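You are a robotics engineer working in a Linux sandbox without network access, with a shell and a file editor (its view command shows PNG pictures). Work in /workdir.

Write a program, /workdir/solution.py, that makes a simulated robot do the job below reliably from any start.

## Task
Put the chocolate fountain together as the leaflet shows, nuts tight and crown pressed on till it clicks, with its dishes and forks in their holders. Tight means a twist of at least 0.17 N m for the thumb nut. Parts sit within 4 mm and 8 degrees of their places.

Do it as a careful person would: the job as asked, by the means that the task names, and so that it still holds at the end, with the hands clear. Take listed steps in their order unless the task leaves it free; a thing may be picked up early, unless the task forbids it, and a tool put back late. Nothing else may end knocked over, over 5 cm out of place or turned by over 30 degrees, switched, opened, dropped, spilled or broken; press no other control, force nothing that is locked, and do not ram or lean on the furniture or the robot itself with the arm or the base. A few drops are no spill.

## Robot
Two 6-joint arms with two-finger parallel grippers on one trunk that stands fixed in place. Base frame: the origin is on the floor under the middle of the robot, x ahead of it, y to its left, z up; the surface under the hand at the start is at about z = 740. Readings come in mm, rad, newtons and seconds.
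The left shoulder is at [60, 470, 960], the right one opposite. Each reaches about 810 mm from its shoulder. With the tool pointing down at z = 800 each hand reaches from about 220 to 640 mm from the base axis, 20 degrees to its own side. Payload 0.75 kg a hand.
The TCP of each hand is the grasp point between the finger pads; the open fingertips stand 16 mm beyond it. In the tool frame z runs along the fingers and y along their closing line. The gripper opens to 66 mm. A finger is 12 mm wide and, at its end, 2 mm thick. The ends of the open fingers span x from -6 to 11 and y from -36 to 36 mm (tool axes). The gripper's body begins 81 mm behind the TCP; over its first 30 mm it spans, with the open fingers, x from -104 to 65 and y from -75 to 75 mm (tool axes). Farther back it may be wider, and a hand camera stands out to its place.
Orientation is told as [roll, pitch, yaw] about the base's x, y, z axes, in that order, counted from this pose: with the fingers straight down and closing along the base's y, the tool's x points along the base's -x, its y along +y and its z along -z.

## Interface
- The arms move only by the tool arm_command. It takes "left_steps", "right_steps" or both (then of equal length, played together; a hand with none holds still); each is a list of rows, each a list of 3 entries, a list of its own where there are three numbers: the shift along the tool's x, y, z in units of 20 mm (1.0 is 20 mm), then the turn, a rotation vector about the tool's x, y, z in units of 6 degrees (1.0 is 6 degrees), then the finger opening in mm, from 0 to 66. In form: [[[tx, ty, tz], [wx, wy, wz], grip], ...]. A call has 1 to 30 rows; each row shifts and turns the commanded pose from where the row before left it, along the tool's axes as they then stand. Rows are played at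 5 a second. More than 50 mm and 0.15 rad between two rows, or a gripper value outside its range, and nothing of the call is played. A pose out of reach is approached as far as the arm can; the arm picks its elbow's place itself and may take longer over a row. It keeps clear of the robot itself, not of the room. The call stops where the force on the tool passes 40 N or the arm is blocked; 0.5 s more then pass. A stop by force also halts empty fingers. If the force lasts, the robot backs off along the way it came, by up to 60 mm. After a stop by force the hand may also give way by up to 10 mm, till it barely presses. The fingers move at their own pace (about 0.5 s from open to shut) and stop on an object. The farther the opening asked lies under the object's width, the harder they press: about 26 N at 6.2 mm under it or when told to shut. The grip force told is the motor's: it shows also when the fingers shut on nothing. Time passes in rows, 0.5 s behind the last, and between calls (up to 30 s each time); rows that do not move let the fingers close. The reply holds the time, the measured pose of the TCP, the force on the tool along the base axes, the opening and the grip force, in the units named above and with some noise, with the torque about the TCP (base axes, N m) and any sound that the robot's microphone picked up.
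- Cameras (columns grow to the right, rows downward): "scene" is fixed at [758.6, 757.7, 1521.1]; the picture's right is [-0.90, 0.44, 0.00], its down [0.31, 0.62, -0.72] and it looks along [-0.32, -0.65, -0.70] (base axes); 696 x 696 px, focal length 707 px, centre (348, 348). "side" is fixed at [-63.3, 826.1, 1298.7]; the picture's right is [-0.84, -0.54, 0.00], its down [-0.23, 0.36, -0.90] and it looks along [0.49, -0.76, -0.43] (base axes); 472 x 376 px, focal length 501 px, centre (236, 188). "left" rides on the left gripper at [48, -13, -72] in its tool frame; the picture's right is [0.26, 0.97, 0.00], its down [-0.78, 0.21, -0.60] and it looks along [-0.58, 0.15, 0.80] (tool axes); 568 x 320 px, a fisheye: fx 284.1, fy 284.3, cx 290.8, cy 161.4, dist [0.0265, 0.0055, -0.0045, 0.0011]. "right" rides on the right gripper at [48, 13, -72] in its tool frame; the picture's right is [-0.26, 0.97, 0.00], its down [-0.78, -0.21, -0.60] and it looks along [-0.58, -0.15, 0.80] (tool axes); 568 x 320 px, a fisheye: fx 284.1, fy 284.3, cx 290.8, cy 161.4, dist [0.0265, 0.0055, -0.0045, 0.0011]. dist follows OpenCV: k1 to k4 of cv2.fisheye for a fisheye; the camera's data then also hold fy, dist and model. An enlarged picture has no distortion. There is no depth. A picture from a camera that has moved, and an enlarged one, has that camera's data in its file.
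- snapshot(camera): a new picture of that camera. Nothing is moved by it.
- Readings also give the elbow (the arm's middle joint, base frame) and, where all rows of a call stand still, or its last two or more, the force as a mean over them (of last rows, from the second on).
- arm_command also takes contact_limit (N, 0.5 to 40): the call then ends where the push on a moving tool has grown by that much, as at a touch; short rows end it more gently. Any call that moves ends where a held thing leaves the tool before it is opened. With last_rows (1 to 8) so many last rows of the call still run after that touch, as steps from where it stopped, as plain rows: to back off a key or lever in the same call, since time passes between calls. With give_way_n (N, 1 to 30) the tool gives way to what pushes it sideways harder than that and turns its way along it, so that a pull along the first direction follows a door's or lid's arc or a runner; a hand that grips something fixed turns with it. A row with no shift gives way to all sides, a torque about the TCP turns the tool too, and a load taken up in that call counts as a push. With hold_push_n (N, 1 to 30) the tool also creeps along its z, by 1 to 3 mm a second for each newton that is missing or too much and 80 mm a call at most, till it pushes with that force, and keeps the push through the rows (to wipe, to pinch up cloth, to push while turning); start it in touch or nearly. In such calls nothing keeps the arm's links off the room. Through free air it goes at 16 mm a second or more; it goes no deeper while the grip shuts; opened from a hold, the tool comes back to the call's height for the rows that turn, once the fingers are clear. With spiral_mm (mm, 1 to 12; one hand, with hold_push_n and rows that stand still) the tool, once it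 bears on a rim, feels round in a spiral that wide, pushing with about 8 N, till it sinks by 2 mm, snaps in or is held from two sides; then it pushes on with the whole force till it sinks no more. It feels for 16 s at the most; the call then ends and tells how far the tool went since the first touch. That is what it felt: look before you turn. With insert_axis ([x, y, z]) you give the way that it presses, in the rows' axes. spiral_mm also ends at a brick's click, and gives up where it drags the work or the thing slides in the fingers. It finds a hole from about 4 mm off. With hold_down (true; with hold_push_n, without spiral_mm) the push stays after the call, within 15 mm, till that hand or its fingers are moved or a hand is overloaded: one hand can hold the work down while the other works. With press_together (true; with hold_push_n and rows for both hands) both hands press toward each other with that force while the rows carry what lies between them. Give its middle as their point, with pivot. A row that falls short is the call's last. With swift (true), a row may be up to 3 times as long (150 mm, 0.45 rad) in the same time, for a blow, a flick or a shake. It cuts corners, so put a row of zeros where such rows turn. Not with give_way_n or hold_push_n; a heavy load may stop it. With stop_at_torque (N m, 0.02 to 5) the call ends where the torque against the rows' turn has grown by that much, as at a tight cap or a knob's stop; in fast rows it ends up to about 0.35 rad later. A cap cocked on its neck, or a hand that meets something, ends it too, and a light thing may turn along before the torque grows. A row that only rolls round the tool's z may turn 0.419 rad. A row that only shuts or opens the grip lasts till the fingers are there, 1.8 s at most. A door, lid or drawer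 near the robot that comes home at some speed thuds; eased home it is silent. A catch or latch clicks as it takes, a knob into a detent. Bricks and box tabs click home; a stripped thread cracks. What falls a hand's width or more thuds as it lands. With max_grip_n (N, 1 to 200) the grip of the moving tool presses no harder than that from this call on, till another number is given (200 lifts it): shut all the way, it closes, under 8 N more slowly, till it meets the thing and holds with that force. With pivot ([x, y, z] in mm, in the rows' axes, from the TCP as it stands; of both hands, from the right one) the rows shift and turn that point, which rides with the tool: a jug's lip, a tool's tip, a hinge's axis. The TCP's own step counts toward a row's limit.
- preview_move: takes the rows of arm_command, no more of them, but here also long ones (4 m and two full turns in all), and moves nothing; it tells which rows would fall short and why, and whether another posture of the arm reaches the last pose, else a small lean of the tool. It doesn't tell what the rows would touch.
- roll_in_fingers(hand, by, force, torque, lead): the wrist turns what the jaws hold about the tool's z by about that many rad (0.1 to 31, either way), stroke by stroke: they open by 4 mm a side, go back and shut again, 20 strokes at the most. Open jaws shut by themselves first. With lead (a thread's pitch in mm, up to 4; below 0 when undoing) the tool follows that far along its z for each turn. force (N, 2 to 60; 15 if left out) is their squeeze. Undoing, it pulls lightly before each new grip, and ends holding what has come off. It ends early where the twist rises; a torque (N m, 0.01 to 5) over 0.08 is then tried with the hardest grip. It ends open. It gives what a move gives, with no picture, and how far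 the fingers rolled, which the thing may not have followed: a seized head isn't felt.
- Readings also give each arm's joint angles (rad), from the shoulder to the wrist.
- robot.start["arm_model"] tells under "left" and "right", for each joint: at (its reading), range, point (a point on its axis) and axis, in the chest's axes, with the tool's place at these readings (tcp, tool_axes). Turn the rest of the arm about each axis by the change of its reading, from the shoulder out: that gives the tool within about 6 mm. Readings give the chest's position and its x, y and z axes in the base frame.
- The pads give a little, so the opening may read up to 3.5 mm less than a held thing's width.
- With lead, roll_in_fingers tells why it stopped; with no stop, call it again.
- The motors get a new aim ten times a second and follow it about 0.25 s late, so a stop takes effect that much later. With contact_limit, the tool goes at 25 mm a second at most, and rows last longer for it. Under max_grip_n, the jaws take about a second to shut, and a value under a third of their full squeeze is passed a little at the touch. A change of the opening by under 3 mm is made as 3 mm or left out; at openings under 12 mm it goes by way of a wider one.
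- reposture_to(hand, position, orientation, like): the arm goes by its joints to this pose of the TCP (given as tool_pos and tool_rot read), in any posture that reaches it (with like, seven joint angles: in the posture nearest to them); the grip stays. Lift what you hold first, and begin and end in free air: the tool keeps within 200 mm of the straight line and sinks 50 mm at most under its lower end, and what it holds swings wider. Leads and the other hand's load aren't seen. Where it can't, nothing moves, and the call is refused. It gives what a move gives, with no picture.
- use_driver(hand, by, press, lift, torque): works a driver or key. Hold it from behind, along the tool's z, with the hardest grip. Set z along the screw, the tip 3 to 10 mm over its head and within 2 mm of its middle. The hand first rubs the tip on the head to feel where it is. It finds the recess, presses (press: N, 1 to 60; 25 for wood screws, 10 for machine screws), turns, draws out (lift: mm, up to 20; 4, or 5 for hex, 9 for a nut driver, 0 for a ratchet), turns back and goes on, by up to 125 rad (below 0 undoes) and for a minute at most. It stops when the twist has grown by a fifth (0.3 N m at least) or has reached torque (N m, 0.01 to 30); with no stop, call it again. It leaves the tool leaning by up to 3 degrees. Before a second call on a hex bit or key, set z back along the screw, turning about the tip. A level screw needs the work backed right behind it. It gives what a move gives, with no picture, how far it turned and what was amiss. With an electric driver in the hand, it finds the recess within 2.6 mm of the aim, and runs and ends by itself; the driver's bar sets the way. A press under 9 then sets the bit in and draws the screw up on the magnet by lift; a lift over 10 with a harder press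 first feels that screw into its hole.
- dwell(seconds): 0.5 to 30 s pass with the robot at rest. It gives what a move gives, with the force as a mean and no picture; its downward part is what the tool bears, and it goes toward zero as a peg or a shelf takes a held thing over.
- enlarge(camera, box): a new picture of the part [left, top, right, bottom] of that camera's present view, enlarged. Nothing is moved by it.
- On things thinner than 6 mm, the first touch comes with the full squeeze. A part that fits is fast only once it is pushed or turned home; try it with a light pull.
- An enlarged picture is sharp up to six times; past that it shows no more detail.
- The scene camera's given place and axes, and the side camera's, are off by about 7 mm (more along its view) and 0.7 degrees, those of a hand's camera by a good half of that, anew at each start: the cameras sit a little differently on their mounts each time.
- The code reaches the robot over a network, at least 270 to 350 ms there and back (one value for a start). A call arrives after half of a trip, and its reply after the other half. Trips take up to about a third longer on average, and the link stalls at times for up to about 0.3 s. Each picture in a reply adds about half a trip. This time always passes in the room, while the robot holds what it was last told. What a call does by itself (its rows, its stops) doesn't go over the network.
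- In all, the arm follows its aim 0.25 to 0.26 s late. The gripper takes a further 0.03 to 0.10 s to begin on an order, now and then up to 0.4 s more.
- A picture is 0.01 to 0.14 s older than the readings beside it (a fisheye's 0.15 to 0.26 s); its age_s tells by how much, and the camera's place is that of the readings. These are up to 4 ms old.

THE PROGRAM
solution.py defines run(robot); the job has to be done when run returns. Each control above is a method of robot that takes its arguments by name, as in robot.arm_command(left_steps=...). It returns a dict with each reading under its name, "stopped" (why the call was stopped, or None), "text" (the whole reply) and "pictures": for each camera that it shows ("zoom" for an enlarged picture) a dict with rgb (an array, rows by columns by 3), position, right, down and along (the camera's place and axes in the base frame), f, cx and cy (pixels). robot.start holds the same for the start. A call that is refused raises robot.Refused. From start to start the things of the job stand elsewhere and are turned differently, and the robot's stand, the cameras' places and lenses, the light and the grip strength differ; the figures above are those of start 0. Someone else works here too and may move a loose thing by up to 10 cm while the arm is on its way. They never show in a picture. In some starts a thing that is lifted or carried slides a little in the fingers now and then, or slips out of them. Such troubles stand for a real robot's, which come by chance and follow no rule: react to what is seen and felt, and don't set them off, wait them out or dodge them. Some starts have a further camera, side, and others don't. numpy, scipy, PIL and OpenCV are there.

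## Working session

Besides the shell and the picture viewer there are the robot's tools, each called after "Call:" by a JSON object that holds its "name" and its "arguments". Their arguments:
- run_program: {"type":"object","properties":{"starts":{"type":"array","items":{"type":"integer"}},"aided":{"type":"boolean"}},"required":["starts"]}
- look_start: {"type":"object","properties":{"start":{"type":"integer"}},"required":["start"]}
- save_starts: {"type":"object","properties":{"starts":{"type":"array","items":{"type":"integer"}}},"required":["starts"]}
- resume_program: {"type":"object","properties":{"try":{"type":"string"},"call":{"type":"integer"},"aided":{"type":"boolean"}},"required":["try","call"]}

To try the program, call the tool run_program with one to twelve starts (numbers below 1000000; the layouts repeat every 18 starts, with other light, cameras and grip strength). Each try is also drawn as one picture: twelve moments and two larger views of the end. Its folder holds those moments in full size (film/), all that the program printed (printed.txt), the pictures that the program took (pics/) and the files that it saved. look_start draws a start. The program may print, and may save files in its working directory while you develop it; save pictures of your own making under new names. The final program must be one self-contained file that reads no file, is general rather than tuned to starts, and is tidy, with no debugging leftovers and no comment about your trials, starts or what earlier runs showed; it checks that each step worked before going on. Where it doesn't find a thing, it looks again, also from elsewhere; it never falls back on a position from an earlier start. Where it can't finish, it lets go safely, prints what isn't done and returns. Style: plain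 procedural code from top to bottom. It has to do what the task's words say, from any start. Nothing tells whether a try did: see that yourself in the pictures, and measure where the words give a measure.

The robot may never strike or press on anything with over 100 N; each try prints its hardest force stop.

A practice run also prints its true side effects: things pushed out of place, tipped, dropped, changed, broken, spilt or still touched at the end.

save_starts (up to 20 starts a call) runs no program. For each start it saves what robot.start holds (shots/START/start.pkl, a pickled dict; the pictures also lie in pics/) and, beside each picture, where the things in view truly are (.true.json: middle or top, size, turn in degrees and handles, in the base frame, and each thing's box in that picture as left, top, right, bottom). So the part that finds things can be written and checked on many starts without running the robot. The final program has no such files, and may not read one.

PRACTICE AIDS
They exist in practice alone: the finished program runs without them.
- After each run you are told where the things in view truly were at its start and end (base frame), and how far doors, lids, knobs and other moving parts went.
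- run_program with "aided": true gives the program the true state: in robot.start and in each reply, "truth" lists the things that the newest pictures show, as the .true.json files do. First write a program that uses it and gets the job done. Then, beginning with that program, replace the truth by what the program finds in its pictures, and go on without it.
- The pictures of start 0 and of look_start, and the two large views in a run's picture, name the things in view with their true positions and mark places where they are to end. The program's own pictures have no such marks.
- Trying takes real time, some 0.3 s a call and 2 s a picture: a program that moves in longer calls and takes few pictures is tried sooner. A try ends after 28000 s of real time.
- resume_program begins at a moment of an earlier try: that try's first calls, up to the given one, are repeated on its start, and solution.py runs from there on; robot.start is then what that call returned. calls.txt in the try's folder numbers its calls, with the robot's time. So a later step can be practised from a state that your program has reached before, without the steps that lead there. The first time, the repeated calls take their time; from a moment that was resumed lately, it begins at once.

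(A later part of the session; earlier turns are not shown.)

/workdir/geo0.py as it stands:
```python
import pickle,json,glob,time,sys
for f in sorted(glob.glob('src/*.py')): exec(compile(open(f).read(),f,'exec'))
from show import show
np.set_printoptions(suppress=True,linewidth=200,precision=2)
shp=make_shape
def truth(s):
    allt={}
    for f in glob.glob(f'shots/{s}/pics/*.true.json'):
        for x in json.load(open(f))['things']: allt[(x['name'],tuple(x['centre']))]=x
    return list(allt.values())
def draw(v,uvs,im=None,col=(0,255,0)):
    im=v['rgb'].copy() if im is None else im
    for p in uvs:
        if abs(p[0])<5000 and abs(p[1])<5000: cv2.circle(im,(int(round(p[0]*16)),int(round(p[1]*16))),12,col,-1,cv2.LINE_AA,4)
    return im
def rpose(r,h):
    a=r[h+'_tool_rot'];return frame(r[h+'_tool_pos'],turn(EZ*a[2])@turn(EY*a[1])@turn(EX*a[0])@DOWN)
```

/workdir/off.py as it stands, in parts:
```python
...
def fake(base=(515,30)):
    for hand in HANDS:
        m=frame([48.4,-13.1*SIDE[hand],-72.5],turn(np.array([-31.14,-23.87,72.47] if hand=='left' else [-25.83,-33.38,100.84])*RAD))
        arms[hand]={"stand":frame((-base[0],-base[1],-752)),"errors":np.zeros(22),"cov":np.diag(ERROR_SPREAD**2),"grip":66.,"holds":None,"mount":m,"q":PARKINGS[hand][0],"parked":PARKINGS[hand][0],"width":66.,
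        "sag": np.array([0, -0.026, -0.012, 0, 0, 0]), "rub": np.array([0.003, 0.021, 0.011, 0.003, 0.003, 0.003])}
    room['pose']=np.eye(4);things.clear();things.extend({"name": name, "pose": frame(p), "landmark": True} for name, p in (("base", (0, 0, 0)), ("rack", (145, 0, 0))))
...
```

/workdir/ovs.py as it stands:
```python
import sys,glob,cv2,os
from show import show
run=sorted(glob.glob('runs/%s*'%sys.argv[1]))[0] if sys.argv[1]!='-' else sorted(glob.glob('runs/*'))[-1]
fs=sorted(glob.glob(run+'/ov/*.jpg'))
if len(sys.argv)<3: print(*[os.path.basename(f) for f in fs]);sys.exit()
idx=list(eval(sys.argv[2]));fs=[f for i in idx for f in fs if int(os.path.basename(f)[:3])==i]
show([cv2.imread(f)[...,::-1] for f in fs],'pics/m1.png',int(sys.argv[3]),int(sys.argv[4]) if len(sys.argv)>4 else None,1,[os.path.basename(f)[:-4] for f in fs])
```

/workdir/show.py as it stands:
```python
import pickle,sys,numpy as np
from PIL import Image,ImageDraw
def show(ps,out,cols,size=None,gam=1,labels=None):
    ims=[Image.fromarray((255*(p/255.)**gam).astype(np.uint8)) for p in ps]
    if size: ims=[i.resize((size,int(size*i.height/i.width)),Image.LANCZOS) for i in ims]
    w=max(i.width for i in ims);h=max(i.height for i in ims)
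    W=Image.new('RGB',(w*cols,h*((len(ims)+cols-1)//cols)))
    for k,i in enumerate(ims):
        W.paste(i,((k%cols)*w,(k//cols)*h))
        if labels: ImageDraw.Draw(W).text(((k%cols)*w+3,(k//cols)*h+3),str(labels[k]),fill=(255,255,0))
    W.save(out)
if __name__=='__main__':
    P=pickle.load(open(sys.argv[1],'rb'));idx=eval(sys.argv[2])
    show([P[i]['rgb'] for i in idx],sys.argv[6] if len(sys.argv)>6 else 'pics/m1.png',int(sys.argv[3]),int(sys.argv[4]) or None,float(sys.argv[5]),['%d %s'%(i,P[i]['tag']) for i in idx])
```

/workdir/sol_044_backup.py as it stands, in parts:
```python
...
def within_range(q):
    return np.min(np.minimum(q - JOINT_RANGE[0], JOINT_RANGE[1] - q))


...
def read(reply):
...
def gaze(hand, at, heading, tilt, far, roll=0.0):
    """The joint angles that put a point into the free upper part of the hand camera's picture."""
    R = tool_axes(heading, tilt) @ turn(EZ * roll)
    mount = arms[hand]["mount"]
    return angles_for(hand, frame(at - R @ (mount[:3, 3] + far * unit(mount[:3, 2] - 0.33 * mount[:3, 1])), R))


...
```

Call:
{"name": "resume_program", "arguments": {"try": "044_start534", "call": 26}}

```text
start 534: the program ran to its end; ended at 66 s after 3 calls; force stops 0; side effects: none; picture: runs/045_start534/film.png
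truly, at the start (base frame, mm): fountain bowl middle [570.0, 408.0, 770.0], turned -10.0 degrees; fountain tower middle [344.0, 346.0, 837.0], turned -123.0 degrees; fountain auger middle [660.0, -30.0, 845.0], turned -90.0 degrees; large fountain tier middle [595.0, -280.0, 769.0], turned -90.0 degrees; medium fountain tier middle [476.0, -456.0, 769.0], turned 66.0 degrees; small fountain tier middle [444.0, -304.0, 769.0], turned 159.0 degrees; sprinkle dish middle [352.0, -335.0, 770.0], turned -7.0 degrees; sprinkle dish middle [330.0, 58.0, 770.0], turned -41.0 degrees; dipping fork middle [659.0, 208.0, 831.0], turned -90.0 degrees; dipping fork middle [661.0, 153.0, 831.0], turned -90.0 degrees; dipping fork middle [659.0, 88.0, 831.0], turned -90.0 degrees; dipping fork middle [659.0, 28.0, 831.0], turned -90.0 degrees; thumb nut middle [330.0, 191.0, 759.0], turned -47.0 degrees; thumb nut middle [389.0, -184.0, 759.0], turned -6.0 degrees; fountain crown middle [328.0, -198.0, 775.0], turned 112.0 degrees; fountain base middle [515.0, 30.0, 798.0], turned -90.0 degrees
truly, at the end (base frame, mm): fountain bowl middle [570.0, 408.0, 770.0], turned -10.0 degrees; fountain tower middle [344.0, 346.0, 837.0], turned -123.0 degrees; fountain auger middle [660.0, -30.0, 845.0], turned -90.0 degrees; large fountain tier middle [595.0, -280.0, 769.0], turned -90.0 degrees; medium fountain tier middle [476.0, -456.0, 769.0], turned 66.0 degrees; small fountain tier middle [444.0, -304.0, 769.0], turned 159.0 degrees; sprinkle dish middle [352.0, -335.0, 770.0], turned -7.0 degrees; sprinkle dish middle [330.0, 58.0, 770.0], turned -41.0 degrees; dipping fork middle [659.0, 208.0, 831.0], turned -90.0 degrees; dipping fork middle [661.0, 153.0, 831.0], turned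 -90.0 degrees; dipping fork middle [659.0, 88.0, 831.0], turned -90.0 degrees; dipping fork middle [659.0, 28.0, 831.0], turned -90.0 degrees; thumb nut middle [330.0, 191.0, 759.0], turned -47.0 degrees; thumb nut middle [389.0, -184.0, 759.0], turned -6.0 degrees; fountain crown middle [328.0, -198.0, 775.0], turned 112.0 degrees; fountain base middle [515.0, 30.0, 798.0], turned -90.0 degrees
173], [0.0, 0.0], [0.03491, 3.10669], [-3.05433, 3.05433], [-1.8326, 2.19911], [-3.05433, 3.05433]], 'point': [[60.0, 470.0, -48.0], [60.0, 470.0, 0.0], [60.0, 470.0, 0.0], [145.2, 362.8, 273.5], [268.8, 207.4, 249.0], [330.5, 129.8, 236.8], [329.7, 130.7, 132.1]], 'axis': [[0.0, 0.0, -1.0], [0.7827, 0.6224, 0.0], [0.0, 0.0, 0.0], [0.7827, 0.6224, 0.0], [-0.6177, 0.7768, 0.1223], [0.7827, 0.6224, -0.0007], [0.0079, -0.0088, 0.9999]], 'slides': [False, False, False, False, False, False, False], 'tcp': [329.0, 131.5, 37.1], 'tool_axes': [[-1.0, 0.0011, 0.0071], [0.0012, 1.0, 0.0088], [-0.0071, 0.0088, -0.9999]]}, 'right': {'at': [0.93166, 0.41766, 0.0, 1.07111, -0.00052, 1.66627, 0.92869], 'range': [[-3.05433, 3.05433], [-1.81514, 1.22173], [0.0, 0.0], [0.03491, 3.10669], [-3.05433, 3.05433], [-1.8326, 2.19911], [-3.05433, 3.05433]], 'point': [[60.0, -470.0, -48.1], [60.0, -470.0, 0.0], [60.0, -470.0, 0.0], [165.0, -328.7, 250.1], [283.9, -168.7, 266.5], [343.4, -88.7, 274.7], [342.6, -89.8, 170.0]], 'axis': [[0.0, 0.0, 1.0], [-0.8026, 0.5965, 0.0], [0.0, 0.0, 0.0], [-0.8026, 0.5965, 0.0], [0.5945, 0.7999, 0.0821], [-0.8026, 0.5965, -0.0006], [-0.0075, -0.011, -0.9999]], 'slides': [False, False, False, False, False, False, False], 'tcp': [342.0, -90.9, 75.0], 'tool_axes': [[-1.0, -0.0021, 0.0067], [-0.0022, 0.9999, -0.011], [-0.0067, -0.011, -0.9999]]}}
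right hand would fall short: row 1 (row 1: the arm is stretched; short by 36.0 mm and 0.0 rad; no clear posture reaches the last pose from here; it does with the tool turned by [-0.035, -0.524, -0.07] rad about the base axes)
time_s: 65.3
left_tool_pos: [318.4, 535.5, 1114.6]
left_tool_rot: [0.0, -0.243, 0.251]
left_ft_force: [0.0, 0.1, 0.0]
left_wrist_torque: [-0.05, 0.04, -0.03]
left_width: 66.1
left_grip_force: 0.1
left_joint angles: [-0.248, -0.45, 0.0, 1.845, 0.0, 1.504, 0.003]
left_elbow: [-13.9, 450.8, 1256.0]
right_tool_pos: [480.7, -84.3, 1015.8]
right_tool_rot: [-0.047, -0.101, 1.508]
right_ft_force: [-0.9, 0.0, -2.7]
right_wrist_torque: [-0.06, 0.12, -0.03]
right_width: 66.1
right_grip_force: 0.0
right_joint angles: [0.73, 0.953, 0.0, 0.173, 0.038, 1.911, -0.763]
right_elbow: [267.9, -283.9, 1084.8]
right hand out of reach, approached as far as the arm can: row 1 (row 1: the arm is stretched; short by 6.0 mm and 0.0 rad)
right joints allow a turn about the tool's z of: [3.665, -2.269]
chest position: [0.0, -0.1, 960.1]
chest axes: [[1.0, 0.0, 0.0], [0.0, 1.0, 0.0], [0.0, 0.0, 1.0]]
stops so far: 1
```

```bash
cd /workdir && head -c 1800 runs/045_start534/printed.txt; cat off.py | head -70; cat drylib.py | head -60
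```

```text
time_s: 62.0
left_tool_pos: [318.4, 535.5, 1114.5]
left_tool_rot: [0.0, -0.243, 0.253]
left_ft_force: [1.4, 0.2, -0.6]
left_wrist_torque: [-0.02, 0.0, -0.03]
left_width: 66.1
left_grip_force: 0.0
left_joint angles: [-0.248, -0.45, 0.0, 1.845, 0.0, 1.504, 0.003]
left_elbow: [-13.9, 450.8, 1256.0]
right_tool_pos: [479.1, -85.8, 1021.5]
right_tool_rot: [-0.051, -0.101, 1.515]
right_ft_force: [-4.1, -2.3, -0.8]
right_wrist_torque: [0.08, -0.11, -0.02]
right_width: 66.1
right_grip_force: 0.0
right_joint angles: [0.73, 0.923, 0.0, 0.213, 0.037, 1.899, -0.77]
right_elbow: [265.0, -287.1, 1094.1]
right joints allow a turn about the tool's z of: [3.665, -2.269]
chest position: [0.0, -0.1, 960.1]
chest axes: [[1.0, 0.0, 0.0], [0.0, 1.0, 0.0], [0.0, 0.0, 1.0]]
stops so far: 1
stopped in row 14 (right hand): the arm was blocked; the commanded pose is now the measured one
time_s: 63.9
left_tool_pos: [318.4, 535.5, 1114.6]
left_tool_rot: [0.0, -0.243, 0.253]
left_ft_force: [-0.3, 0.8, 0.1]
left_mean force: [0.01, 0.47, -0.28]
left_wrist_torque: [0.01, 0.02, 0.02]
left_width: 66.1
left_grip_force: 0.1
left_joint angles: [-0.248, -0.45, 0.0, 1.845, 0.0, 1.504, 0.003]
left_elbow: [-13.9, 450.8, 1256.0]
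right_tool_pos: [481.1, -84.3, 1004.4]
right_tool_rot: [-0.03, -0.084, 1.508]
right_ft_force: [0.2, 0.1, -1.8]
right_mean force: [-1.93, -1.69, -2.85]
right_wrist_torque: [-0.11, 0.16, 0.05]
right_width: 66.1
right_grip_force: 0.1
right_joint angles: [0.73, 0.962, 0.0, 0.195, 0.038, 1.904, -0.764]
right_elbow: [269.1, -283.1, 1083.0]
chest position: [0.0, -0.1, 960.1]
chest axes: [[1.0, 0.0, 0.0], [0.0, 1.0, 0.0], [0.0, 0.0, 1.0]]
stops so far: 1
{'left': {'at': [0.89902, 0.26826, 0.0, 1.42506, 0.0007, 1.45997, 0.89692], 'range': [[-3.05433, 3.05433], [-1.81514, 1.22173], [0.0, 0.0], [0.0# offline helpers: fake calibrated arms
exec(open('geo0.py').read())
def fake(base=(515,30)):
    for hand in HANDS:
        m=frame([48.4,-13.1*SIDE[hand],-72.5],turn(np.array([-31.14,-23.87,72.47] if hand=='left' else [-25.83,-33.38,100.84])*RAD))
        arms[hand]={"stand":frame((-base[0],-base[1],-752)),"errors":np.zeros(22),"cov":np.diag(ERROR_SPREAD**2),"grip":66.,"holds":None,"mount":m,"q":PARKINGS[hand][0],"parked":PARKINGS[hand][0],"width":66.,
        "sag": np.array([0, -0.026, -0.012, 0, 0, 0]), "rub": np.array([0.003, 0.021, 0.011, 0.003, 0.003, 0.003])}
    room['pose']=np.eye(4);things.clear();things.extend({"name": name, "pose": frame(p), "landmark": True} for name, p in (("base", (0, 0, 0)), ("rack", (145, 0, 0))))
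NAMES = {'fountain bowl': 'bowl', 'fountain tower': 'tower', 'fountain auger': 'auger', 'large fountain tier': 'large tier', 'medium fountain tier': 'medium tier',
         'small fountain tier': 'small tier', 'sprinkle dish': 'dish', 'dipping fork': 'fork', 'thumb nut': 'nut', 'fountain crown': 'crown'}
def layout(s):
    T=truth(s);B=np.array([x['centre'] for x in T if x['name']=='fountain base'][0],float);B[2]=752;fake(B[:2])
    for x in T:
        if x['name'] in NAMES:
            p=np.array(x['centre'])-B;p[2]=0 if p[0]>-214 else -12
            things.append({'name':NAMES[x['name']],'pose':upright(p,(x['yaw']+90)*RAD)})
def load_views(run):
    out=[]
    for d in pickle.load(open(run+'/views.pkl','rb')):
        rgb=cv2.imdecode(d['png'],-1);v=dict(d['view'],rgb=rgb,soft=16*np.sqrt(cv2.GaussianBlur(rgb.astype(np.float32),(0,0),0.9)+12),things=d['things'],t=d['t']);out.append(v)
    return out
def overlay(v,parts,screens=(),gam=.75):
    im=(255*(v['rgb']/255)**gam).astype(np.uint8)
    for k,(s,M) in enumerate(parts): draw(v,seen_edges(v,s,M,list(screens)+[p for i,p in enumerate(parts) if i!=k])[1],im)
    return im
def iter_views(run,keep=lambda d:True):
    for d in stream('runs/'+run+'/views.pkl'):
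        if keep(d):
            rgb=cv2.imdecode(d['png'],-1);yield dict(d['view'],rgb=rgb,soft=16*np.sqrt(cv2.GaussianBlur(rgb.astype(np.float32),(0,0),0.9)+12),things=d['things'],t=d['t'])
def cp(p):
    a,t,c,n,_,*more=pickle.load(open('runs/'+p+'.pkl','rb'));arms.update(a);things[:]=t;cameras.update(c);room.update(more[2] if len(more)>2 else {});[arms[h].setdefault('parked',PARKINGS[h][0]) for h in HANDS];return more
def set_things(v): things[:]=[{'name':n,'pose':p,'landmark':n in('base','rack') or (n in TWOFOLD and norm(p[:2,3])<3 and p[2,3]<75)} for n,p in v['things']]

def stream(p):
    with open(p,'rb') as f:
        while True:
            try: yield from pickle.load(f)
            except EOFError: return
exec(open('off.py').read())
def say(*a):
    if a[0] in('PLAN','TROUBLE'): print('  ',*a)
def note(*a):pass
def checkpoint(t):pass
def force(h):return 0
CL={'min':99}
def send(hand,aims,grips=None):
    a=arms[hand];a['aim']=a['q']=np.array(aims[-1])
    if grips is not None: a['width']=a['grip']=float(np.ravel(grips)[-1])
    if a['holds'] is not None: a['holds']['pose']=tool_pose(hand)@a['holds']['in hand'];a['width']=KINDS[a['holds']['name']]['width']
    CL['rows']=CL.get('rows',0)+len(aims)+4
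def lag(*a):return 0
def look_closely(h,t,d):CL['t']=t
def grip_at(h,o,f=200):
    arms[h]['width']=o if o else KINDS[CL['t']['name']]['width'];return arms[h]['width']
def find_in_hand(h):return True
def find_lean(t,h=()):pass
def show_fork(h):pass
def find_swing(h):return True
def reposture(h,q):pass
def tru(n):return []
def survey(*a):pass
def follow_base():pass
def measure(t,g,h=()):
    if not any(arms[k]['holds'] is t for k in HANDS): t['pose']=g.copy()
    return True
def look(*a):return None
def look_from_above(t):pass
def grey_patches(*a):return []
def seek(v,t,p,*a,**k):return {'pose':p,'found':1,'count':99}
def best_yaw(v,t,p):return p
def accept(*a):pass
def tighten(hand,nut):
    H=stroke_headings(hand,nut);travel(hand, angles_for(hand, backed(nut_grip(nut, H[-1]), STAND_OFF)), NUT_OPEN);nut['pose'][2,3]=78;print('   strokes',H[[0,-1]])
def has_clicked():
    CL['c']=not CL.get('c',True);return CL['c']
_ph=press_home
def press_home(h,c):
    global has_clicked
    k=has_clicked;has_clicked=lambda:True
    try:_ph(h,c)
    finally:has_clicked=k
def is_seated(t,g):return norm((t['pose']-g)[:3,3])<5
```

```bash
cd /workdir && cat > t_cal.py <<'E'
exec(open('off.py').read())
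for base in ((515,30),(515,-20),(465,-20),(465,30),(530,45),(530,-45)):
    fake(base)
    for hand in HANDS:
        side=SIDE[hand];out=[]
        for farther in (0,40):
          for heading, tilt, far, roll in ((-25, 20, 400, 0), (-75, 10, 360, 0), (-40, 35, 380, 70), (-60, 32, 370, -50)):
            q=gaze(hand, np.array([0, 30.0 * side, 30]), side * heading * RAD, tilt * RAD, far + farther, side * roll * RAD)
            out.append('%.2f(e%.2f)'%(within_range(q),q[2]))
        print(base,hand,*out)
E
head -20 geo0.py; python3 t_cal.py; python3 - <<'E'
import json,glob
for s in range(18):
    for f in glob.glob('/workdir/shots/%d/pics/*scene*.true.json'%s):
        print(s,[ (x['centre'],x['yaw']) for x in json.load(open(f))['things'] if x['name']=='fountain base'])
E
```

```text
import pickle,json,glob,time,sys
for f in sorted(glob.glob('src/*.py')): exec(compile(open(f).read(),f,'exec'))
from show import show
np.set_printoptions(suppress=True,linewidth=200,precision=2)
shp=make_shape
def truth(s):
    allt={}
    for f in glob.glob(f'shots/{s}/pics/*.true.json'):
        for x in json.load(open(f))['things']: allt[(x['name'],tuple(x['centre']))]=x
    return list(allt.values())
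def draw(v,uvs,im=None,col=(0,255,0)):
    im=v['rgb'].copy() if im is None else im
    for p in uvs:
        if abs(p[0])<5000 and abs(p[1])<5000: cv2.circle(im,(int(round(p[0]*16)),int(round(p[1]*16))),12,col,-1,cv2.LINE_AA,4)
    return im
def rpose(r,h):
    a=r[h+'_tool_rot'];return frame(r[h+'_tool_pos'],turn(EZ*a[2])@turn(EY*a[1])@turn(EX*a[0])@DOWN)
(515, 30) left 0.64(e1.50) 0.43(e0.98) 0.32(e2.06) 0.49(e1.92) 0.60(e1.48) 0.39(e0.94) 0.42(e2.08) 0.57(e1.94)
(515, 30) right 0.56(e1.26) 0.08(e0.63) 0.33(e1.93) 0.48(e1.78) 0.52(e1.24) 0.04(e0.59) 0.41(e1.96) 0.55(e1.81)
(515, -20) left 0.57(e1.29) 0.15(e0.70) 0.33(e1.95) 0.48(e1.80) 0.54(e1.28) 0.11(e0.66) 0.41(e1.99) 0.56(e1.83)
(515, -20) right 0.63(e1.47) 0.39(e0.94) 0.32(e2.04) 0.48(e1.91) 0.59(e1.45) 0.35(e0.90) 0.42(e2.06) 0.56(e1.93)
(465, -20) left 0.47(e1.41) 0.48(e1.03) 0.32(e2.08) 0.44(e1.93) 0.43(e1.38) 0.45(e1.00) 0.42(e2.11) 0.53(e1.95)
(465, -20) right 0.52(e1.58) 0.59(e1.21) 0.32(e2.17) 0.44(e2.04) 0.47(e1.55) 0.50(e1.17) 0.42(e2.19) 0.54(e2.05)
(465, 30) left 0.53(e1.61) 0.60(e1.24) 0.32(e2.19) 0.45(e2.06) 0.48(e1.58) 0.51(e1.20) 0.43(e2.20) 0.55(e2.07)
(465, 30) right 0.46(e1.38) 0.44(e0.99) 0.33(e2.05) 0.44(e1.91) 0.42(e1.35) 0.41(e0.96) 0.42(e2.08) 0.52(e1.93)
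(530, 45) left 0.69(e1.51) 0.39(e0.94) 0.33(e2.04) 0.51(e1.91) 0.66(e1.50) 0.35(e0.90) 0.43(e2.06) 0.59(e1.93)
(530, 45) right 0.57(e1.13) -0.35(e0.20) 0.35(e1.85) 0.50(e1.69) 0.54(e1.12) -0.35(e0.20) 0.42(e1.89) 0.57(e1.73)
(530, -45) left 0.57(e1.12) -0.35(e0.20) 0.35(e1.85) 0.50(e1.68) 0.54(e1.11) -0.35(e0.20) 0.42(e1.89) 0.57(e1.72)
(530, -45) right 0.69(e1.52) 0.40(e0.95) 0.34(e2.04) 0.51(e1.91) 0.66(e1.50) 0.36(e0.91) 0.43(e2.06) 0.59(e1.94)
0 [([515.0, 30.0, 798.0], -90.0)]
1 [([515.0, 30.0, 798.0], -90.0)]
2 [([515.0, 30.0, 798.0], -90.0)]
3 [([515.0, 30.0, 798.0], -90.0)]
4 [([515.0, 30.0, 798.0], -90.0)]
5 [([465.0, -20.0, 798.0], -90.0)]
6 [([515.0, 30.0, 798.0], -90.0)]
7 [([515.0, 30.0, 798.0], -90.0)]
8 [([515.0, 30.0, 798.0], -90.0)]
9 [([515.0, -20.0, 798.0], -90.0)]
10 [([515.0, 30.0, 798.0], -90.0)]
11 [([515.0, 30.0, 798.0], -90.0)]
12 [([515.0, 30.0, 798.0], -90.0)]
13 [([515.0, 30.0, 798.0], -90.0)]
14 [([515.0, -20.0, 798.0], -90.0)]
15 [([515.0, 30.0, 798.0], -90.0)]
16 [([515.0, -20.0, 798.0], -90.0)]
17 [([515.0, 30.0, 798.0], -90.0)]
```

```bash
cd /workdir && grep -n "auger" runs/044_start134/log.txt | cut -c1-200 | head -40; python3 ovs.py 044_start134 "range(139,147)" 4 400; grep -n "auger" -A8 src/20_shapes.py | head -60
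```

```text
314:[1270] lean auger scene o139 0.65 n402 [153.96 -59.29  -0.19] lean [0.13 0.13] yaw 0.51
315:[1270] lean auger side o140 0.65 n402 [153.96 -59.29  -0.19] lean [0.13 0.13] yaw 0.51
316:[1270] PLAN auger right direct 4.8 [153.96 -59.29  -0.19] [ 0.04  0.03 76.  ]
317:[1288] close auger right o141 0.29 n167 [153.37 -59.7   -0.21] lean [0.54 2.13] yaw 0.81
318:[1288] TROUBLE the auger is not where it was
321:[1306] lean auger scene o142 0.57 n631 [153.82 -58.91  -0.52] lean [ 0.19 -0.1 ] yaw -12.30
322:[1306] lean auger right o143 0.57 n631 [153.82 -58.91  -0.52] lean [ 0.19 -0.1 ] yaw -12.30
323:[1306] lean auger side o144 0.57 n631 [153.82 -58.91  -0.52] lean [ 0.19 -0.1 ] yaw -12.30
324:[1320] lean auger scene o145 0.59 n425 [153.79 -58.29  -0.79] lean [ 0.2  -0.33] yaw -40.37
325:[1320] lean auger side o146 0.59 n425 [153.79 -58.29  -0.79] lean [ 0.2  -0.33] yaw -40.37
326:[1320] PLAN auger right direct 5.1 [153.79 -58.29  -0.79] [ 0.04  0.03 76.  ]
327:[1333] close auger right o147 0.34 n151 [153.31 -58.17  -1.  ] lean [-0.04  0.49] yaw -38.85
328:[1333] TROUBLE the auger is not where it was
331:[1351] lean auger scene o148 0.50 n676 [153.92 -59.21  -0.12] lean [0.09 0.32] yaw -10.45
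332:[1351] lean auger right o149 0.50 n676 [153.92 -59.21  -0.12] lean [0.09 0.32] yaw -10.45
333:[1351] lean auger side o150 0.50 n676 [153.92 -59.21  -0.12] lean [0.09 0.32] yaw -10.45
334:[1372] TILE auger [154.11 -58.83   0.  ] [] [179, 180, 181]
335:[1416] TILE auger [ 34.11 -58.83   0.  ] ['0.36 n349', '0.33 n659', '0.29 n665', '0.29 n710'] [182, 183, 184]
336:[1495] TILE auger [ 154.11 -178.83    0.  ] ['0.30 n565', '0.29 n652', '0.29 n605'] [186, 187, 188]
337:[1538] TILE auger [154.11  61.17   0.  ] ['0.29 n654', '0.28 n616', '0.27 n789', '0.27 n585'] [189, 190, 191]
338:[1583] TILE auger [274.11 -58.83   0.  ] [] [192, 193, 194]
339:[1626] TILE auger [  34.11 -178.83    0.  ] [] [195, 196, 197]
340:[1670] TILE auger [34.11 61.17  0.  ] ['0.35 n750', '0.32 n764', '0.25 n574', '0.24 n685'] [198, 199, 200]
341:[1754] TILE auger [ 274.11 -178.83    0.  ] [] [202, 203, 204]
342:[1800] TILE auger [274.11  61.17   0.  ] [] [205, 206, 207]
343:[1846] TILE auger [-85.89 -58.83   0.  ] ['0.39 n727', '0.30 n782', '0.28 n641'] [208, 209, 210]
344:[1881] fallen auger right o151 0.33 n318 [-78.69 -75.05   1.76] lean [-0.55 57.29] yaw -149.44
345:[1881] fallen close auger right o152 0.82 n28 [-79.2  -77.91  -1.73] lean [ 0.1  57.28] yaw -135.37
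346:[1881] fallen auger right o153 0.26 n1019 [-114.67 -118.61   70.5 ] lean [ 9.31 54.66] yaw -41.03
347:[1881] fallen close auger right o154 0.24 n256 [-114.6  -118.82   69.26] lean [ 9.08 54.73] yaw -40.60
348:[1923] TILE auger [ 154.11 -298.83    0.  ] ['0.30 n613', '0.26 n611', '0.25 n759'] [212, 213, 214]
349:[1965] TILE auger [154.11 181.17   0.  ] ['0.28 n806', '0.28 n603', '0.26 n690', '0.25 n701'] [215, 216, 217]
350:[2008] TILE auger [ -85.89 -178.83    0.  ] ['0.34 n775'] [218, 219, 220]
351:[2043] fallen auger right o155 0.33 n778 [-145.    -56.72   -5.9 ] lean [  4.07 -33.31] yaw 7.93
352:[2043] fallen close auger right o156 0.61 n114 [-143.37  -53.42   -4.71] lean [  3.33 -34.4 ] yaw 7.42
353:[2087] TILE auger [-85.89  61.17   0.  ] ['0.34 n700', '0.34 n706', '0.26 n598'] [222, 223, 224]
354:[2122] fallen auger left o157 0.37 n566 [ -35.62 -125.62   34.12] lean [-42.8   34.21] yaw 26.49
355:[2122] fallen close auger left o158 0.12 n57 [ -36.97 -128.8    38.  ] lean [-42.76  34.85] yaw 27.74
356:[2122] fallen auger left o159 0.33 n522 [ -44.34 -135.43   25.93] lean [-36.03  40.59] yaw -147.04
357:[2122] fallen close auger left o160 0.09 n2 [ -46.29 -139.45   27.74] lean [-34.86  41.82] yaw -148.37
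57:SLENDER = {"auger": 3 * RAD, "fork": 8 * RAD}
58-
59-
60-def base_shape():
61-    tray = [(sx * 58.2 + 29.3 * np.cos(a), sy * 160.5 + 29.3 * np.sin(a))
62-            for k, (sx, sy) in enumerate(((1, 1), (-1, 1), (-1, -1), (1, -1)))
63-            for a in (k + np.linspace(0, 1, 5)) * np.pi / 2]
64-    rings, sides = rings_at([(79.9, TRAY_TOP), (74.35, 68.45), (8.9, 74.9)]), []
65-    cones = lathe([(79.9, TRAY_TOP), (79.9, 52), (74.35, 68.45), (72, MOTOR_TOP), (8.9, MOTOR_TOP), (8.9, 74.9), (0, 74.9)])
--
106:def auger_shape():
107-    shape = turned_part([(4.5, 0), (4.5, 158), (6.45, 159.5), (6.45, 185.3), (6.2, 185.9), (0, 185.9)], [2, 4], [0, 2],
108-                        [block(9, 0, 157), block(6.5, 0, 186)])
109-    a = -np.arange(126) * np.pi / 6
110-    flights = [np.column_stack([9.05 * np.sin(a), -9.05 * np.cos(a), top + a / (2 * np.pi) * 14.6]) for top in (157.1, 155.8)]
111-    return dict(shape, lines=np.array([pair for flight in flights for pair in zip(flight, flight[1:])]))
112-
113-
114-def tier_shape(skirt, bore):
--
155:    "auger": auger_shape(),
156-    "large tier": tier_shape(64, 19.5),
157-    "medium tier": tier_shape(52, 16.5),
158-    "small tier": tier_shape(40, 14),
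159-    "crown": turned_part([(17.5, 0), (17.5, 35), (21.45, 40), (21.45, 46), (0, 46)], [0, 2, 3], [0, 2], [block(21.5, 0, 46)]),
160-    "dish": turned_part([(25.4, 1.35), (25.5, 36), (22.85, 36), (0, 36)], [0, 1, 2], [0], [block(25.5, 0, 36)]),
161-    "fork": turned_part([(1.75, 24), (1.75, 99.6), (3.8, 99.6), (5.95, 104), (5.95, 156.7), (5, 157.8), (0, 157.8)], [2, 5], [0, 2, 3],
162-                        [block(2.5, 0, 100), block(6, 100, 158)]),
163-}
```

View /workdir/pics/m1.png

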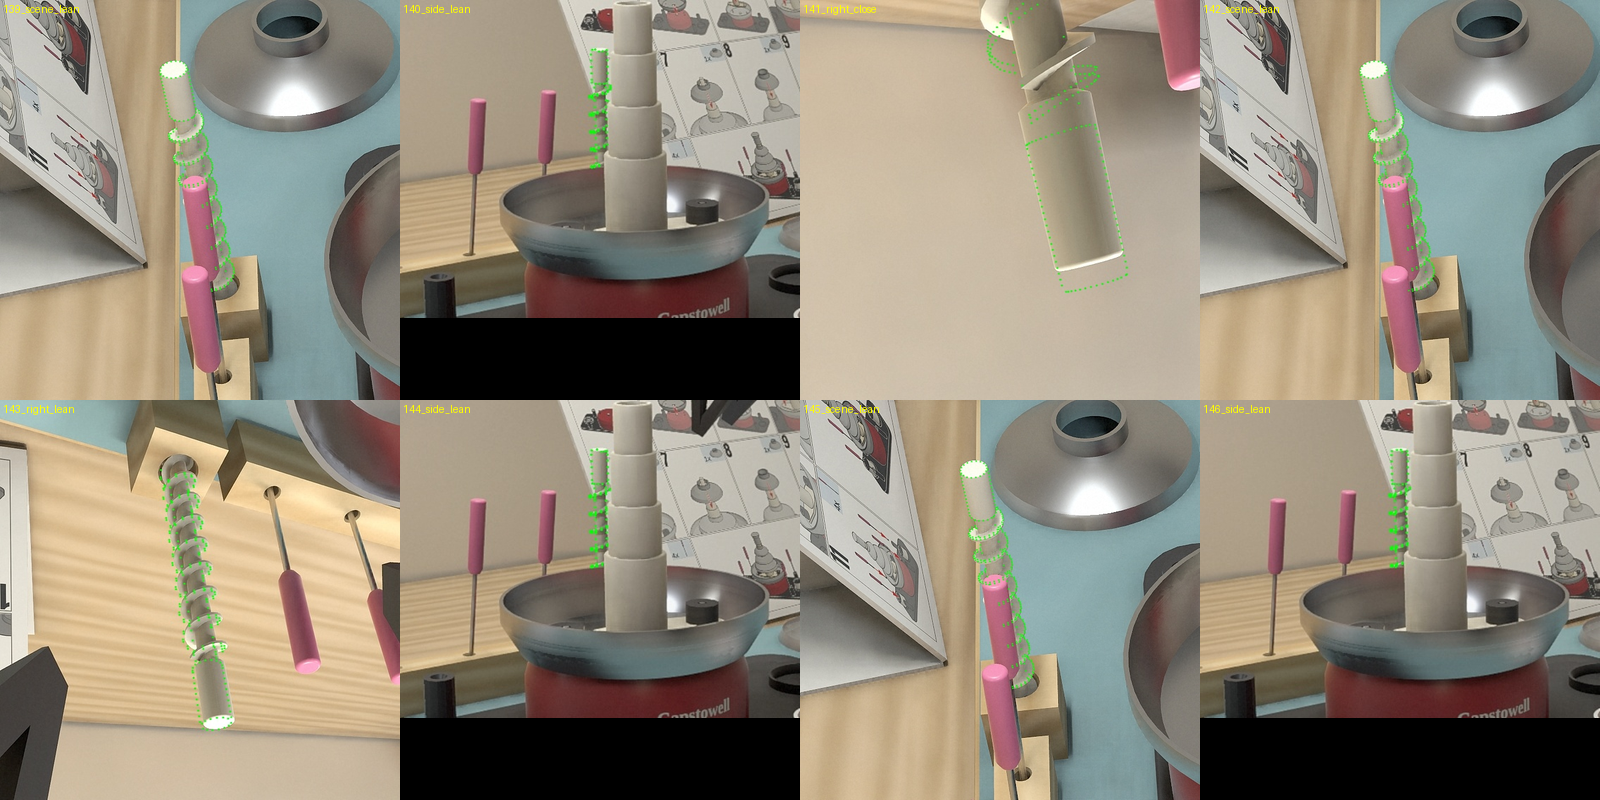

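```bash
cd /workdir && grep -v "TILE\|fallen" runs/044_start139/log.txt | cut -c1-190 | head -42; grep -c TILE runs/044_start139/log.txt; grep -h "held bowl" -B2 runs/04[04]*/log.txt | grep "miss" | cut -c1-80 | awk '{print $NF}' | tr '\n' ' '; grep -h -A1 "TROUBLE.*slipped" runs/0[34]*/log.txt | cut -c1-420 | head -30
```

```text
[34] MOUNT left [0.91 0.91 0.73 0.57 0.66 0.66 0.66 0.59 0.72 0.53] [ 4.63 -1.5  -7.22] lean [-0.75 -0.52] yaw -0.27
[72] MOUNT right [0.94 0.94 0.94 0.94 0.94 0.94 0.7  0.68 0.94 0.51] [ 1.79  3.78 -7.25] lean [-0.56  0.19] yaw -0.52
[85] CHECKPOINT cal call 35
[85] BASE 0.79 1103 [ 0.04  0.01 -0.  ] lean [ 0. -0.] yaw 0.01
[143] above bowl left o11 0.92 n306 [ 26.37 370.21  -0.84] lean [0.04 0.39] yaw 100.78
[143] PLAN bowl left direct 1.2 [ 26.37 370.21  -0.84] [ 0.  0. 70.]
[150] close bowl left o12 0.74 n245 [ 26.52 370.56  -1.33] lean [0.02 0.33] yaw 100.85
[153] close bowl left o13 0.82 n174 [ 26.55 370.76  -1.52] lean [-0.04  0.21] yaw 100.86
[163] miss [-0.36  0.03 -1.89] width 4.9
[166] held bowl left o14 0.31 n140 [ 22.74 367.4   27.99] lean [5.68 5.73] yaw 100.06
[166] held bowl left o15 0.29 n147 [ 23.42 368.41  26.66] lean [3.12 5.6 ] yaw 100.27
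[166] TROUBLE the bowl has slipped out of the left hand
[166]   at ('left', array([-0.29,  0.51,  1.61, -0.09,  1.03,  0.33]), array([-25.5 , 292.86,  81.07]), array([-2.6,  0.3, -3.2]), 4.6) ('right', array([-0.05, -0.45,  1.85, -0.  ,  1.5 ,  0
[175] BASE 0.80 1066 [ 0.   -0.01 -0.  ] lean [ 0. -0.] yaw 0.00
   TEXT ['heard: thud']
[1490] TROUBLE the bowl is not to be found
[1490]   at ('left', array([ 0.25, -0.45,  1.85,  0.  ,  1.5 , -0.  ]), array([-197.7 ,  512.79,  360.43]), array([1. , 0.2, 1.7]), 66.1) ('right', array([ 0.36, -0.05,  1.81, -0.03,  1.16, 
[1508] BASE 0.80 1069 [ 0.  0. -0.] lean [ 0. -0.] yaw -0.00
[2883] TROUBLE the bowl is not to be found
[2883]   at ('left', array([ 0.25, -0.45,  1.85,  0.  ,  1.5 , -0.  ]), array([-197.51,  512.58,  360.13]), array([ 0.8, -0.2,  0.5]), 66.1) ('right', array([ 0.36, -0.05,  1.8 , -0.02,  1.1
[2901] BASE 0.80 1068 [-0.  0. -0.] lean [ 0. -0.] yaw 0.00
[4327] TROUBLE the bowl is not to be found
[4327]   at ('left', array([ 0.25, -0.45,  1.85,  0.  ,  1.5 , -0.01]), array([-197.28,  512.38,  360.53]), array([1.8, 1.1, 0.6]), 66.1) ('right', array([ 0.36, -0.04,  1.8 , -0.03,  1.16, 
[4342] BASE 0.80 1068 [ 0. -0. -0.] lean [ 0. -0.] yaw -0.00
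[5223] above bowl left o150 0.93 n302 [-210.54  602.03  -14.62] lean [-0.39  0.72] yaw 149.08
[5223] PLAN bowl left direct 1.5 [-210.54  602.03  -14.62] [ 0.  0. 70.]
[5230] close bowl left o151 0.86 n156 [-210.29  602.15  -14.84] lean [-0.07  0.76] yaw 149.08
[5233] close bowl left o152 0.90 n104 [-210.03  602.35  -14.86] lean [0.01 0.69] yaw 148.95
[5239] miss [ 0.59 -1.09 -0.12] width 1.9
[5242] held bowl left o153 0.77 n100 [-214.71  602.64   30.23] lean [-0.11 -0.91] yaw 145.88
[5254] held bowl left o154 0.88 n108 [-2.53  2.56 96.18] lean [ 1.55 -1.51] yaw -179.81
[5254] MEASURED bowl [-1.58  2.59 26.29] [ 1.45 -1.99] [3, 1, 3]
[5261] MEASURED bowl [-1.53  1.71 23.59] [ 0.42 -0.5 ] [3, 1, 3]
[5267] peck aim [0. 0.] hover [ 0.13 -0.11 25.3 ] got [ 0.11 -0.7  15.77] [ 3.5 -2.4 -2.8]
[5270] measure bowl scene o161 0.31 n183 [ 0.04 -0.35 70.34] lean [0.18 0.51] yaw -179.05
[5270] measure bowl left o162 0.36 n98 [-0.16 -0.19 68.61] lean [-0.07  0.13] yaw 179.97
[5270] MEASURED bowl [-0.07 -0.46  1.2 ] [-0.48  0.68] [3]
[5277] MEASURED bowl [ 0.55 -0.68  0.09] [0.02 0.02] [3, 1, 3]
[5277] CHECKPOINT 00p call 743
[5286] CHECKPOINT 00 call 745
[5286] BASE 0.80 769 [-0.02  0.05 -0.  ] lean [-0. -0.] yaw -0.01
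[5292] above tower left o167 0.70 n365 [-139.32  339.45   -0.07] lean [0.14 0.39] yaw 0.07
74
3.1 1.6 3.1 3.1 5.0 3.3 4.4 1.7 3.0 4.3 3.0 3.9 1.7 3.0 4.9 1.9 3.0 2.9 1.6 1.7 3.2 1.6 [166] TROUBLE the bowl has slipped out of the left hand
[166]   at ('left', array([-0.29,  0.51,  1.61, -0.09,  1.03,  0.33]), array([-25.5 , 292.86,  81.07]), array([-2.6,  0.3, -3.2]), 4.6) ('right', array([-0.05, -0.45,  1.85, -0.  ,  1.5 ,  0.  ]), array([-190.78, -513.57,  361.02]), array([0.7, 0.3, 0.2]), 66.1)
```

```bash
cd /workdir && grep "PLAN fork\|lean fork\|TROUBLE" runs/044_start537/log.txt | cut -c1-170; grep -n "SOCKETS\|RACK_HOLES =\|STUDS =" src/20_shapes.py | head; cat dry.py
```

```text
[651] TROUBLE the left hand has lost hold of its nut
[735] TROUBLE the left hand has lost hold of its nut
[1794] lean fork scene o200 0.89 n138 [146.77 181.76   0.11] lean [-2.15 -4.4 ] yaw -0.66
[1794] PLAN fork left relay 2.3 [146.77 181.76   0.11] [ -64. -124.   12.]
[1914] lean fork scene o215 0.77 n25 [ -63.05 -125.02   11.57] lean [-0.15  1.76] yaw 9.51
[1914] PLAN fork right direct 1.1 [ -63.05 -125.02   11.57] [  64. -124.   12.]
[1981] lean fork scene o229 0.76 n230 [  63.92 -125.49   11.49] lean [-0.09  0.14] yaw -19.88
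[1981] lean fork right o230 0.76 n230 [  63.92 -125.49   11.49] lean [-0.09  0.14] yaw -19.88
[1992] lean fork scene o233 0.89 n129 [145.34 119.99  -0.01] lean [2.2  4.15] yaw 0.32
[1992] PLAN fork left direct 1.1 [145.34 119.99  -0.01] [ -64. -124.   12.]
[2067] lean fork scene o251 0.61 n116 [ -62.63 -125.67   13.52] lean [-0.75  0.59] yaw -29.98
[2067] lean fork left o252 0.61 n116 [ -62.63 -125.67   13.52] lean [-0.75  0.59] yaw -29.98
[2081] lean fork scene o255 0.87 n139 [147.04  61.67   0.15] lean [-2.15 -4.35] yaw -0.67
[2081] PLAN fork left direct 1.9 [147.04  61.67   0.15] [-64. 124.  12.]
[2156] lean fork scene o269 0.64 n131 [-63.75 123.64  12.72] lean [-0.26 -0.17] yaw -44.96
[2156] lean fork left o270 0.64 n131 [-63.75 123.64  12.72] lean [-0.26 -0.17] yaw -44.96
[2166] lean fork scene o273 0.84 n139 [147.23   1.64   0.15] lean [-2.21 -4.36] yaw -0.72
[2166] TROUBLE no hand can bring the fork to its place
[2166] lean fork scene o274 0.84 n140 [147.17   1.26   0.18] lean [-2.19 -4.19] yaw -0.90
[2166] TROUBLE no hand can bring the fork to its place
[2166] lean fork scene o275 0.84 n139 [147.15   1.22   0.17] lean [-2.17 -4.15] yaw -1.45
[2166] TROUBLE no hand can bring the fork to its place
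48:STUDS = [(0, 56), (0, -56)]
50:SOCKETS = [(64, 124), (-64, 124), (64, -124), (-64, -124)]
52:RACK_HOLES = [(0, 0), (0, 60), (0, 120), (0, 180)]
73:    for x, y in SOCKETS:
78:    bulk = [block(30, 0, TRAY_TOP, half=(58, 160)), block(80, 0, MOTOR_TOP)] + [block(11, 0, SOCKET_TOP, *p) for p in SOCKETS]
exec(open('drylib.py').read())
for s in eval(sys.argv[1]):
    layout(s);t0=time.time();CL['rows']=0;print('start',s)
    T=truth(s);B=np.array([x['centre'] for x in T if x['name']=='fountain base'][0],float);B[2]=752
    for x in T:
        if x['name']=='thumb nut' and x['tilt']>10:
            c=np.array(x['centre'])-B;n=min(named('nut'),key=lambda t:norm(t['pose'][:2,3]-c[:2]));R=turn(-EY*x['tilt']*RAD);n['pose']=frame(c-R@[0,0,7],R)
    for t in things:
        if t['name'] in SLENDER: t['pose']=frame(t['pose'][:3,3])
    for st in STEPS: st.update(thing=None,finished=False)
    del STEPS[int(sys.argv[2]) if len(sys.argv)>2 else 99:]
    assemble();clear_hands()
    print(' undone',[st['name'] for st in STEPS if not st['finished']],'%.0fs'%(time.time()-t0),'rows',CL['rows'])
```

```bash
cd /workdir && python3 ovs.py 044_start139 "[13,14,15,153]" 4 400; grep -h -A3 "width [45]\.[0-9]$" runs/04[04]*/log.txt | grep -A3 "miss" | cut -c1-150 | head -30; grep -h "press 0" -B3 runs/044_start127/log.txt | cut -c1-200; grep -rh "_width: [0-2]\." runs/*/printed.txt | sort | uniq -c | head
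```

```text
[108] miss [ 0.93 -1.6   1.01] width 5.0
[111] held bowl left o14 0.26 n159 [ 30.05 359.74  33.99] lean [ 6.96 -5.02] yaw -167.60
[111] held bowl left o15 0.77 n167 [ 32.35 367.72  26.09] lean [  5.82 -13.06] yaw -165.35
[119] held bowl left o16 0.80 n138 [ 0.94  1.95 98.7 ] lean [-1.13 -1.09] yaw -179.41
--
[112] miss [ 0.02  0.11 -0.61] width 4.4
[115] held bowl left o13 0.77 n125 [  3.37 327.88  40.34] lean [1.54 0.94] yaw 84.66
[123] held bowl left o14 0.80 n126 [-1.49  2.52 98.19] lean [ 0.6  -0.42] yaw 0.30
[123] MEASURED bowl [-0.87  2.7  28.32] [ 0.8  -0.39] [3, 1]
--
[133] miss [ 0.45 -0.72 -1.07] width 4.3
[136] held bowl left o13 0.75 n144 [ 40.87 310.74  42.25] lean [1.33 1.43] yaw 88.42
[145] held bowl left o14 0.80 n145 [-0.42  0.42 99.56] lean [ 0.38 -0.17] yaw -0.10
[145] MEASURED bowl [ 0.21  1.02 28.87] [ 0.58 -0.15] [3, 1]
--
[163] miss [-0.36  0.03 -1.89] width 4.9
[166] held bowl left o14 0.31 n140 [ 22.74 367.4   27.99] lean [5.68 5.73] yaw 100.06
[166] held bowl left o15 0.29 n147 [ 23.42 368.41  26.66] lean [3.12 5.6 ] yaw 100.27
[166] TROUBLE the bowl has slipped out of the left hand
[1455] measure crown scene o203 0.00 n0 [  1.06  -0.56 233.54] lean [-0.22  0.24] yaw 90.17
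[1455] MEASURED crown [ 0.69 -0.38  0.69] [-0.2  0. ] [1, 3]
[1455] CHECKPOINT 08p call 789
[1468] press 0 [ 0.31 -0.25  3.13] [ 3.2 -3.4  2.3]
```

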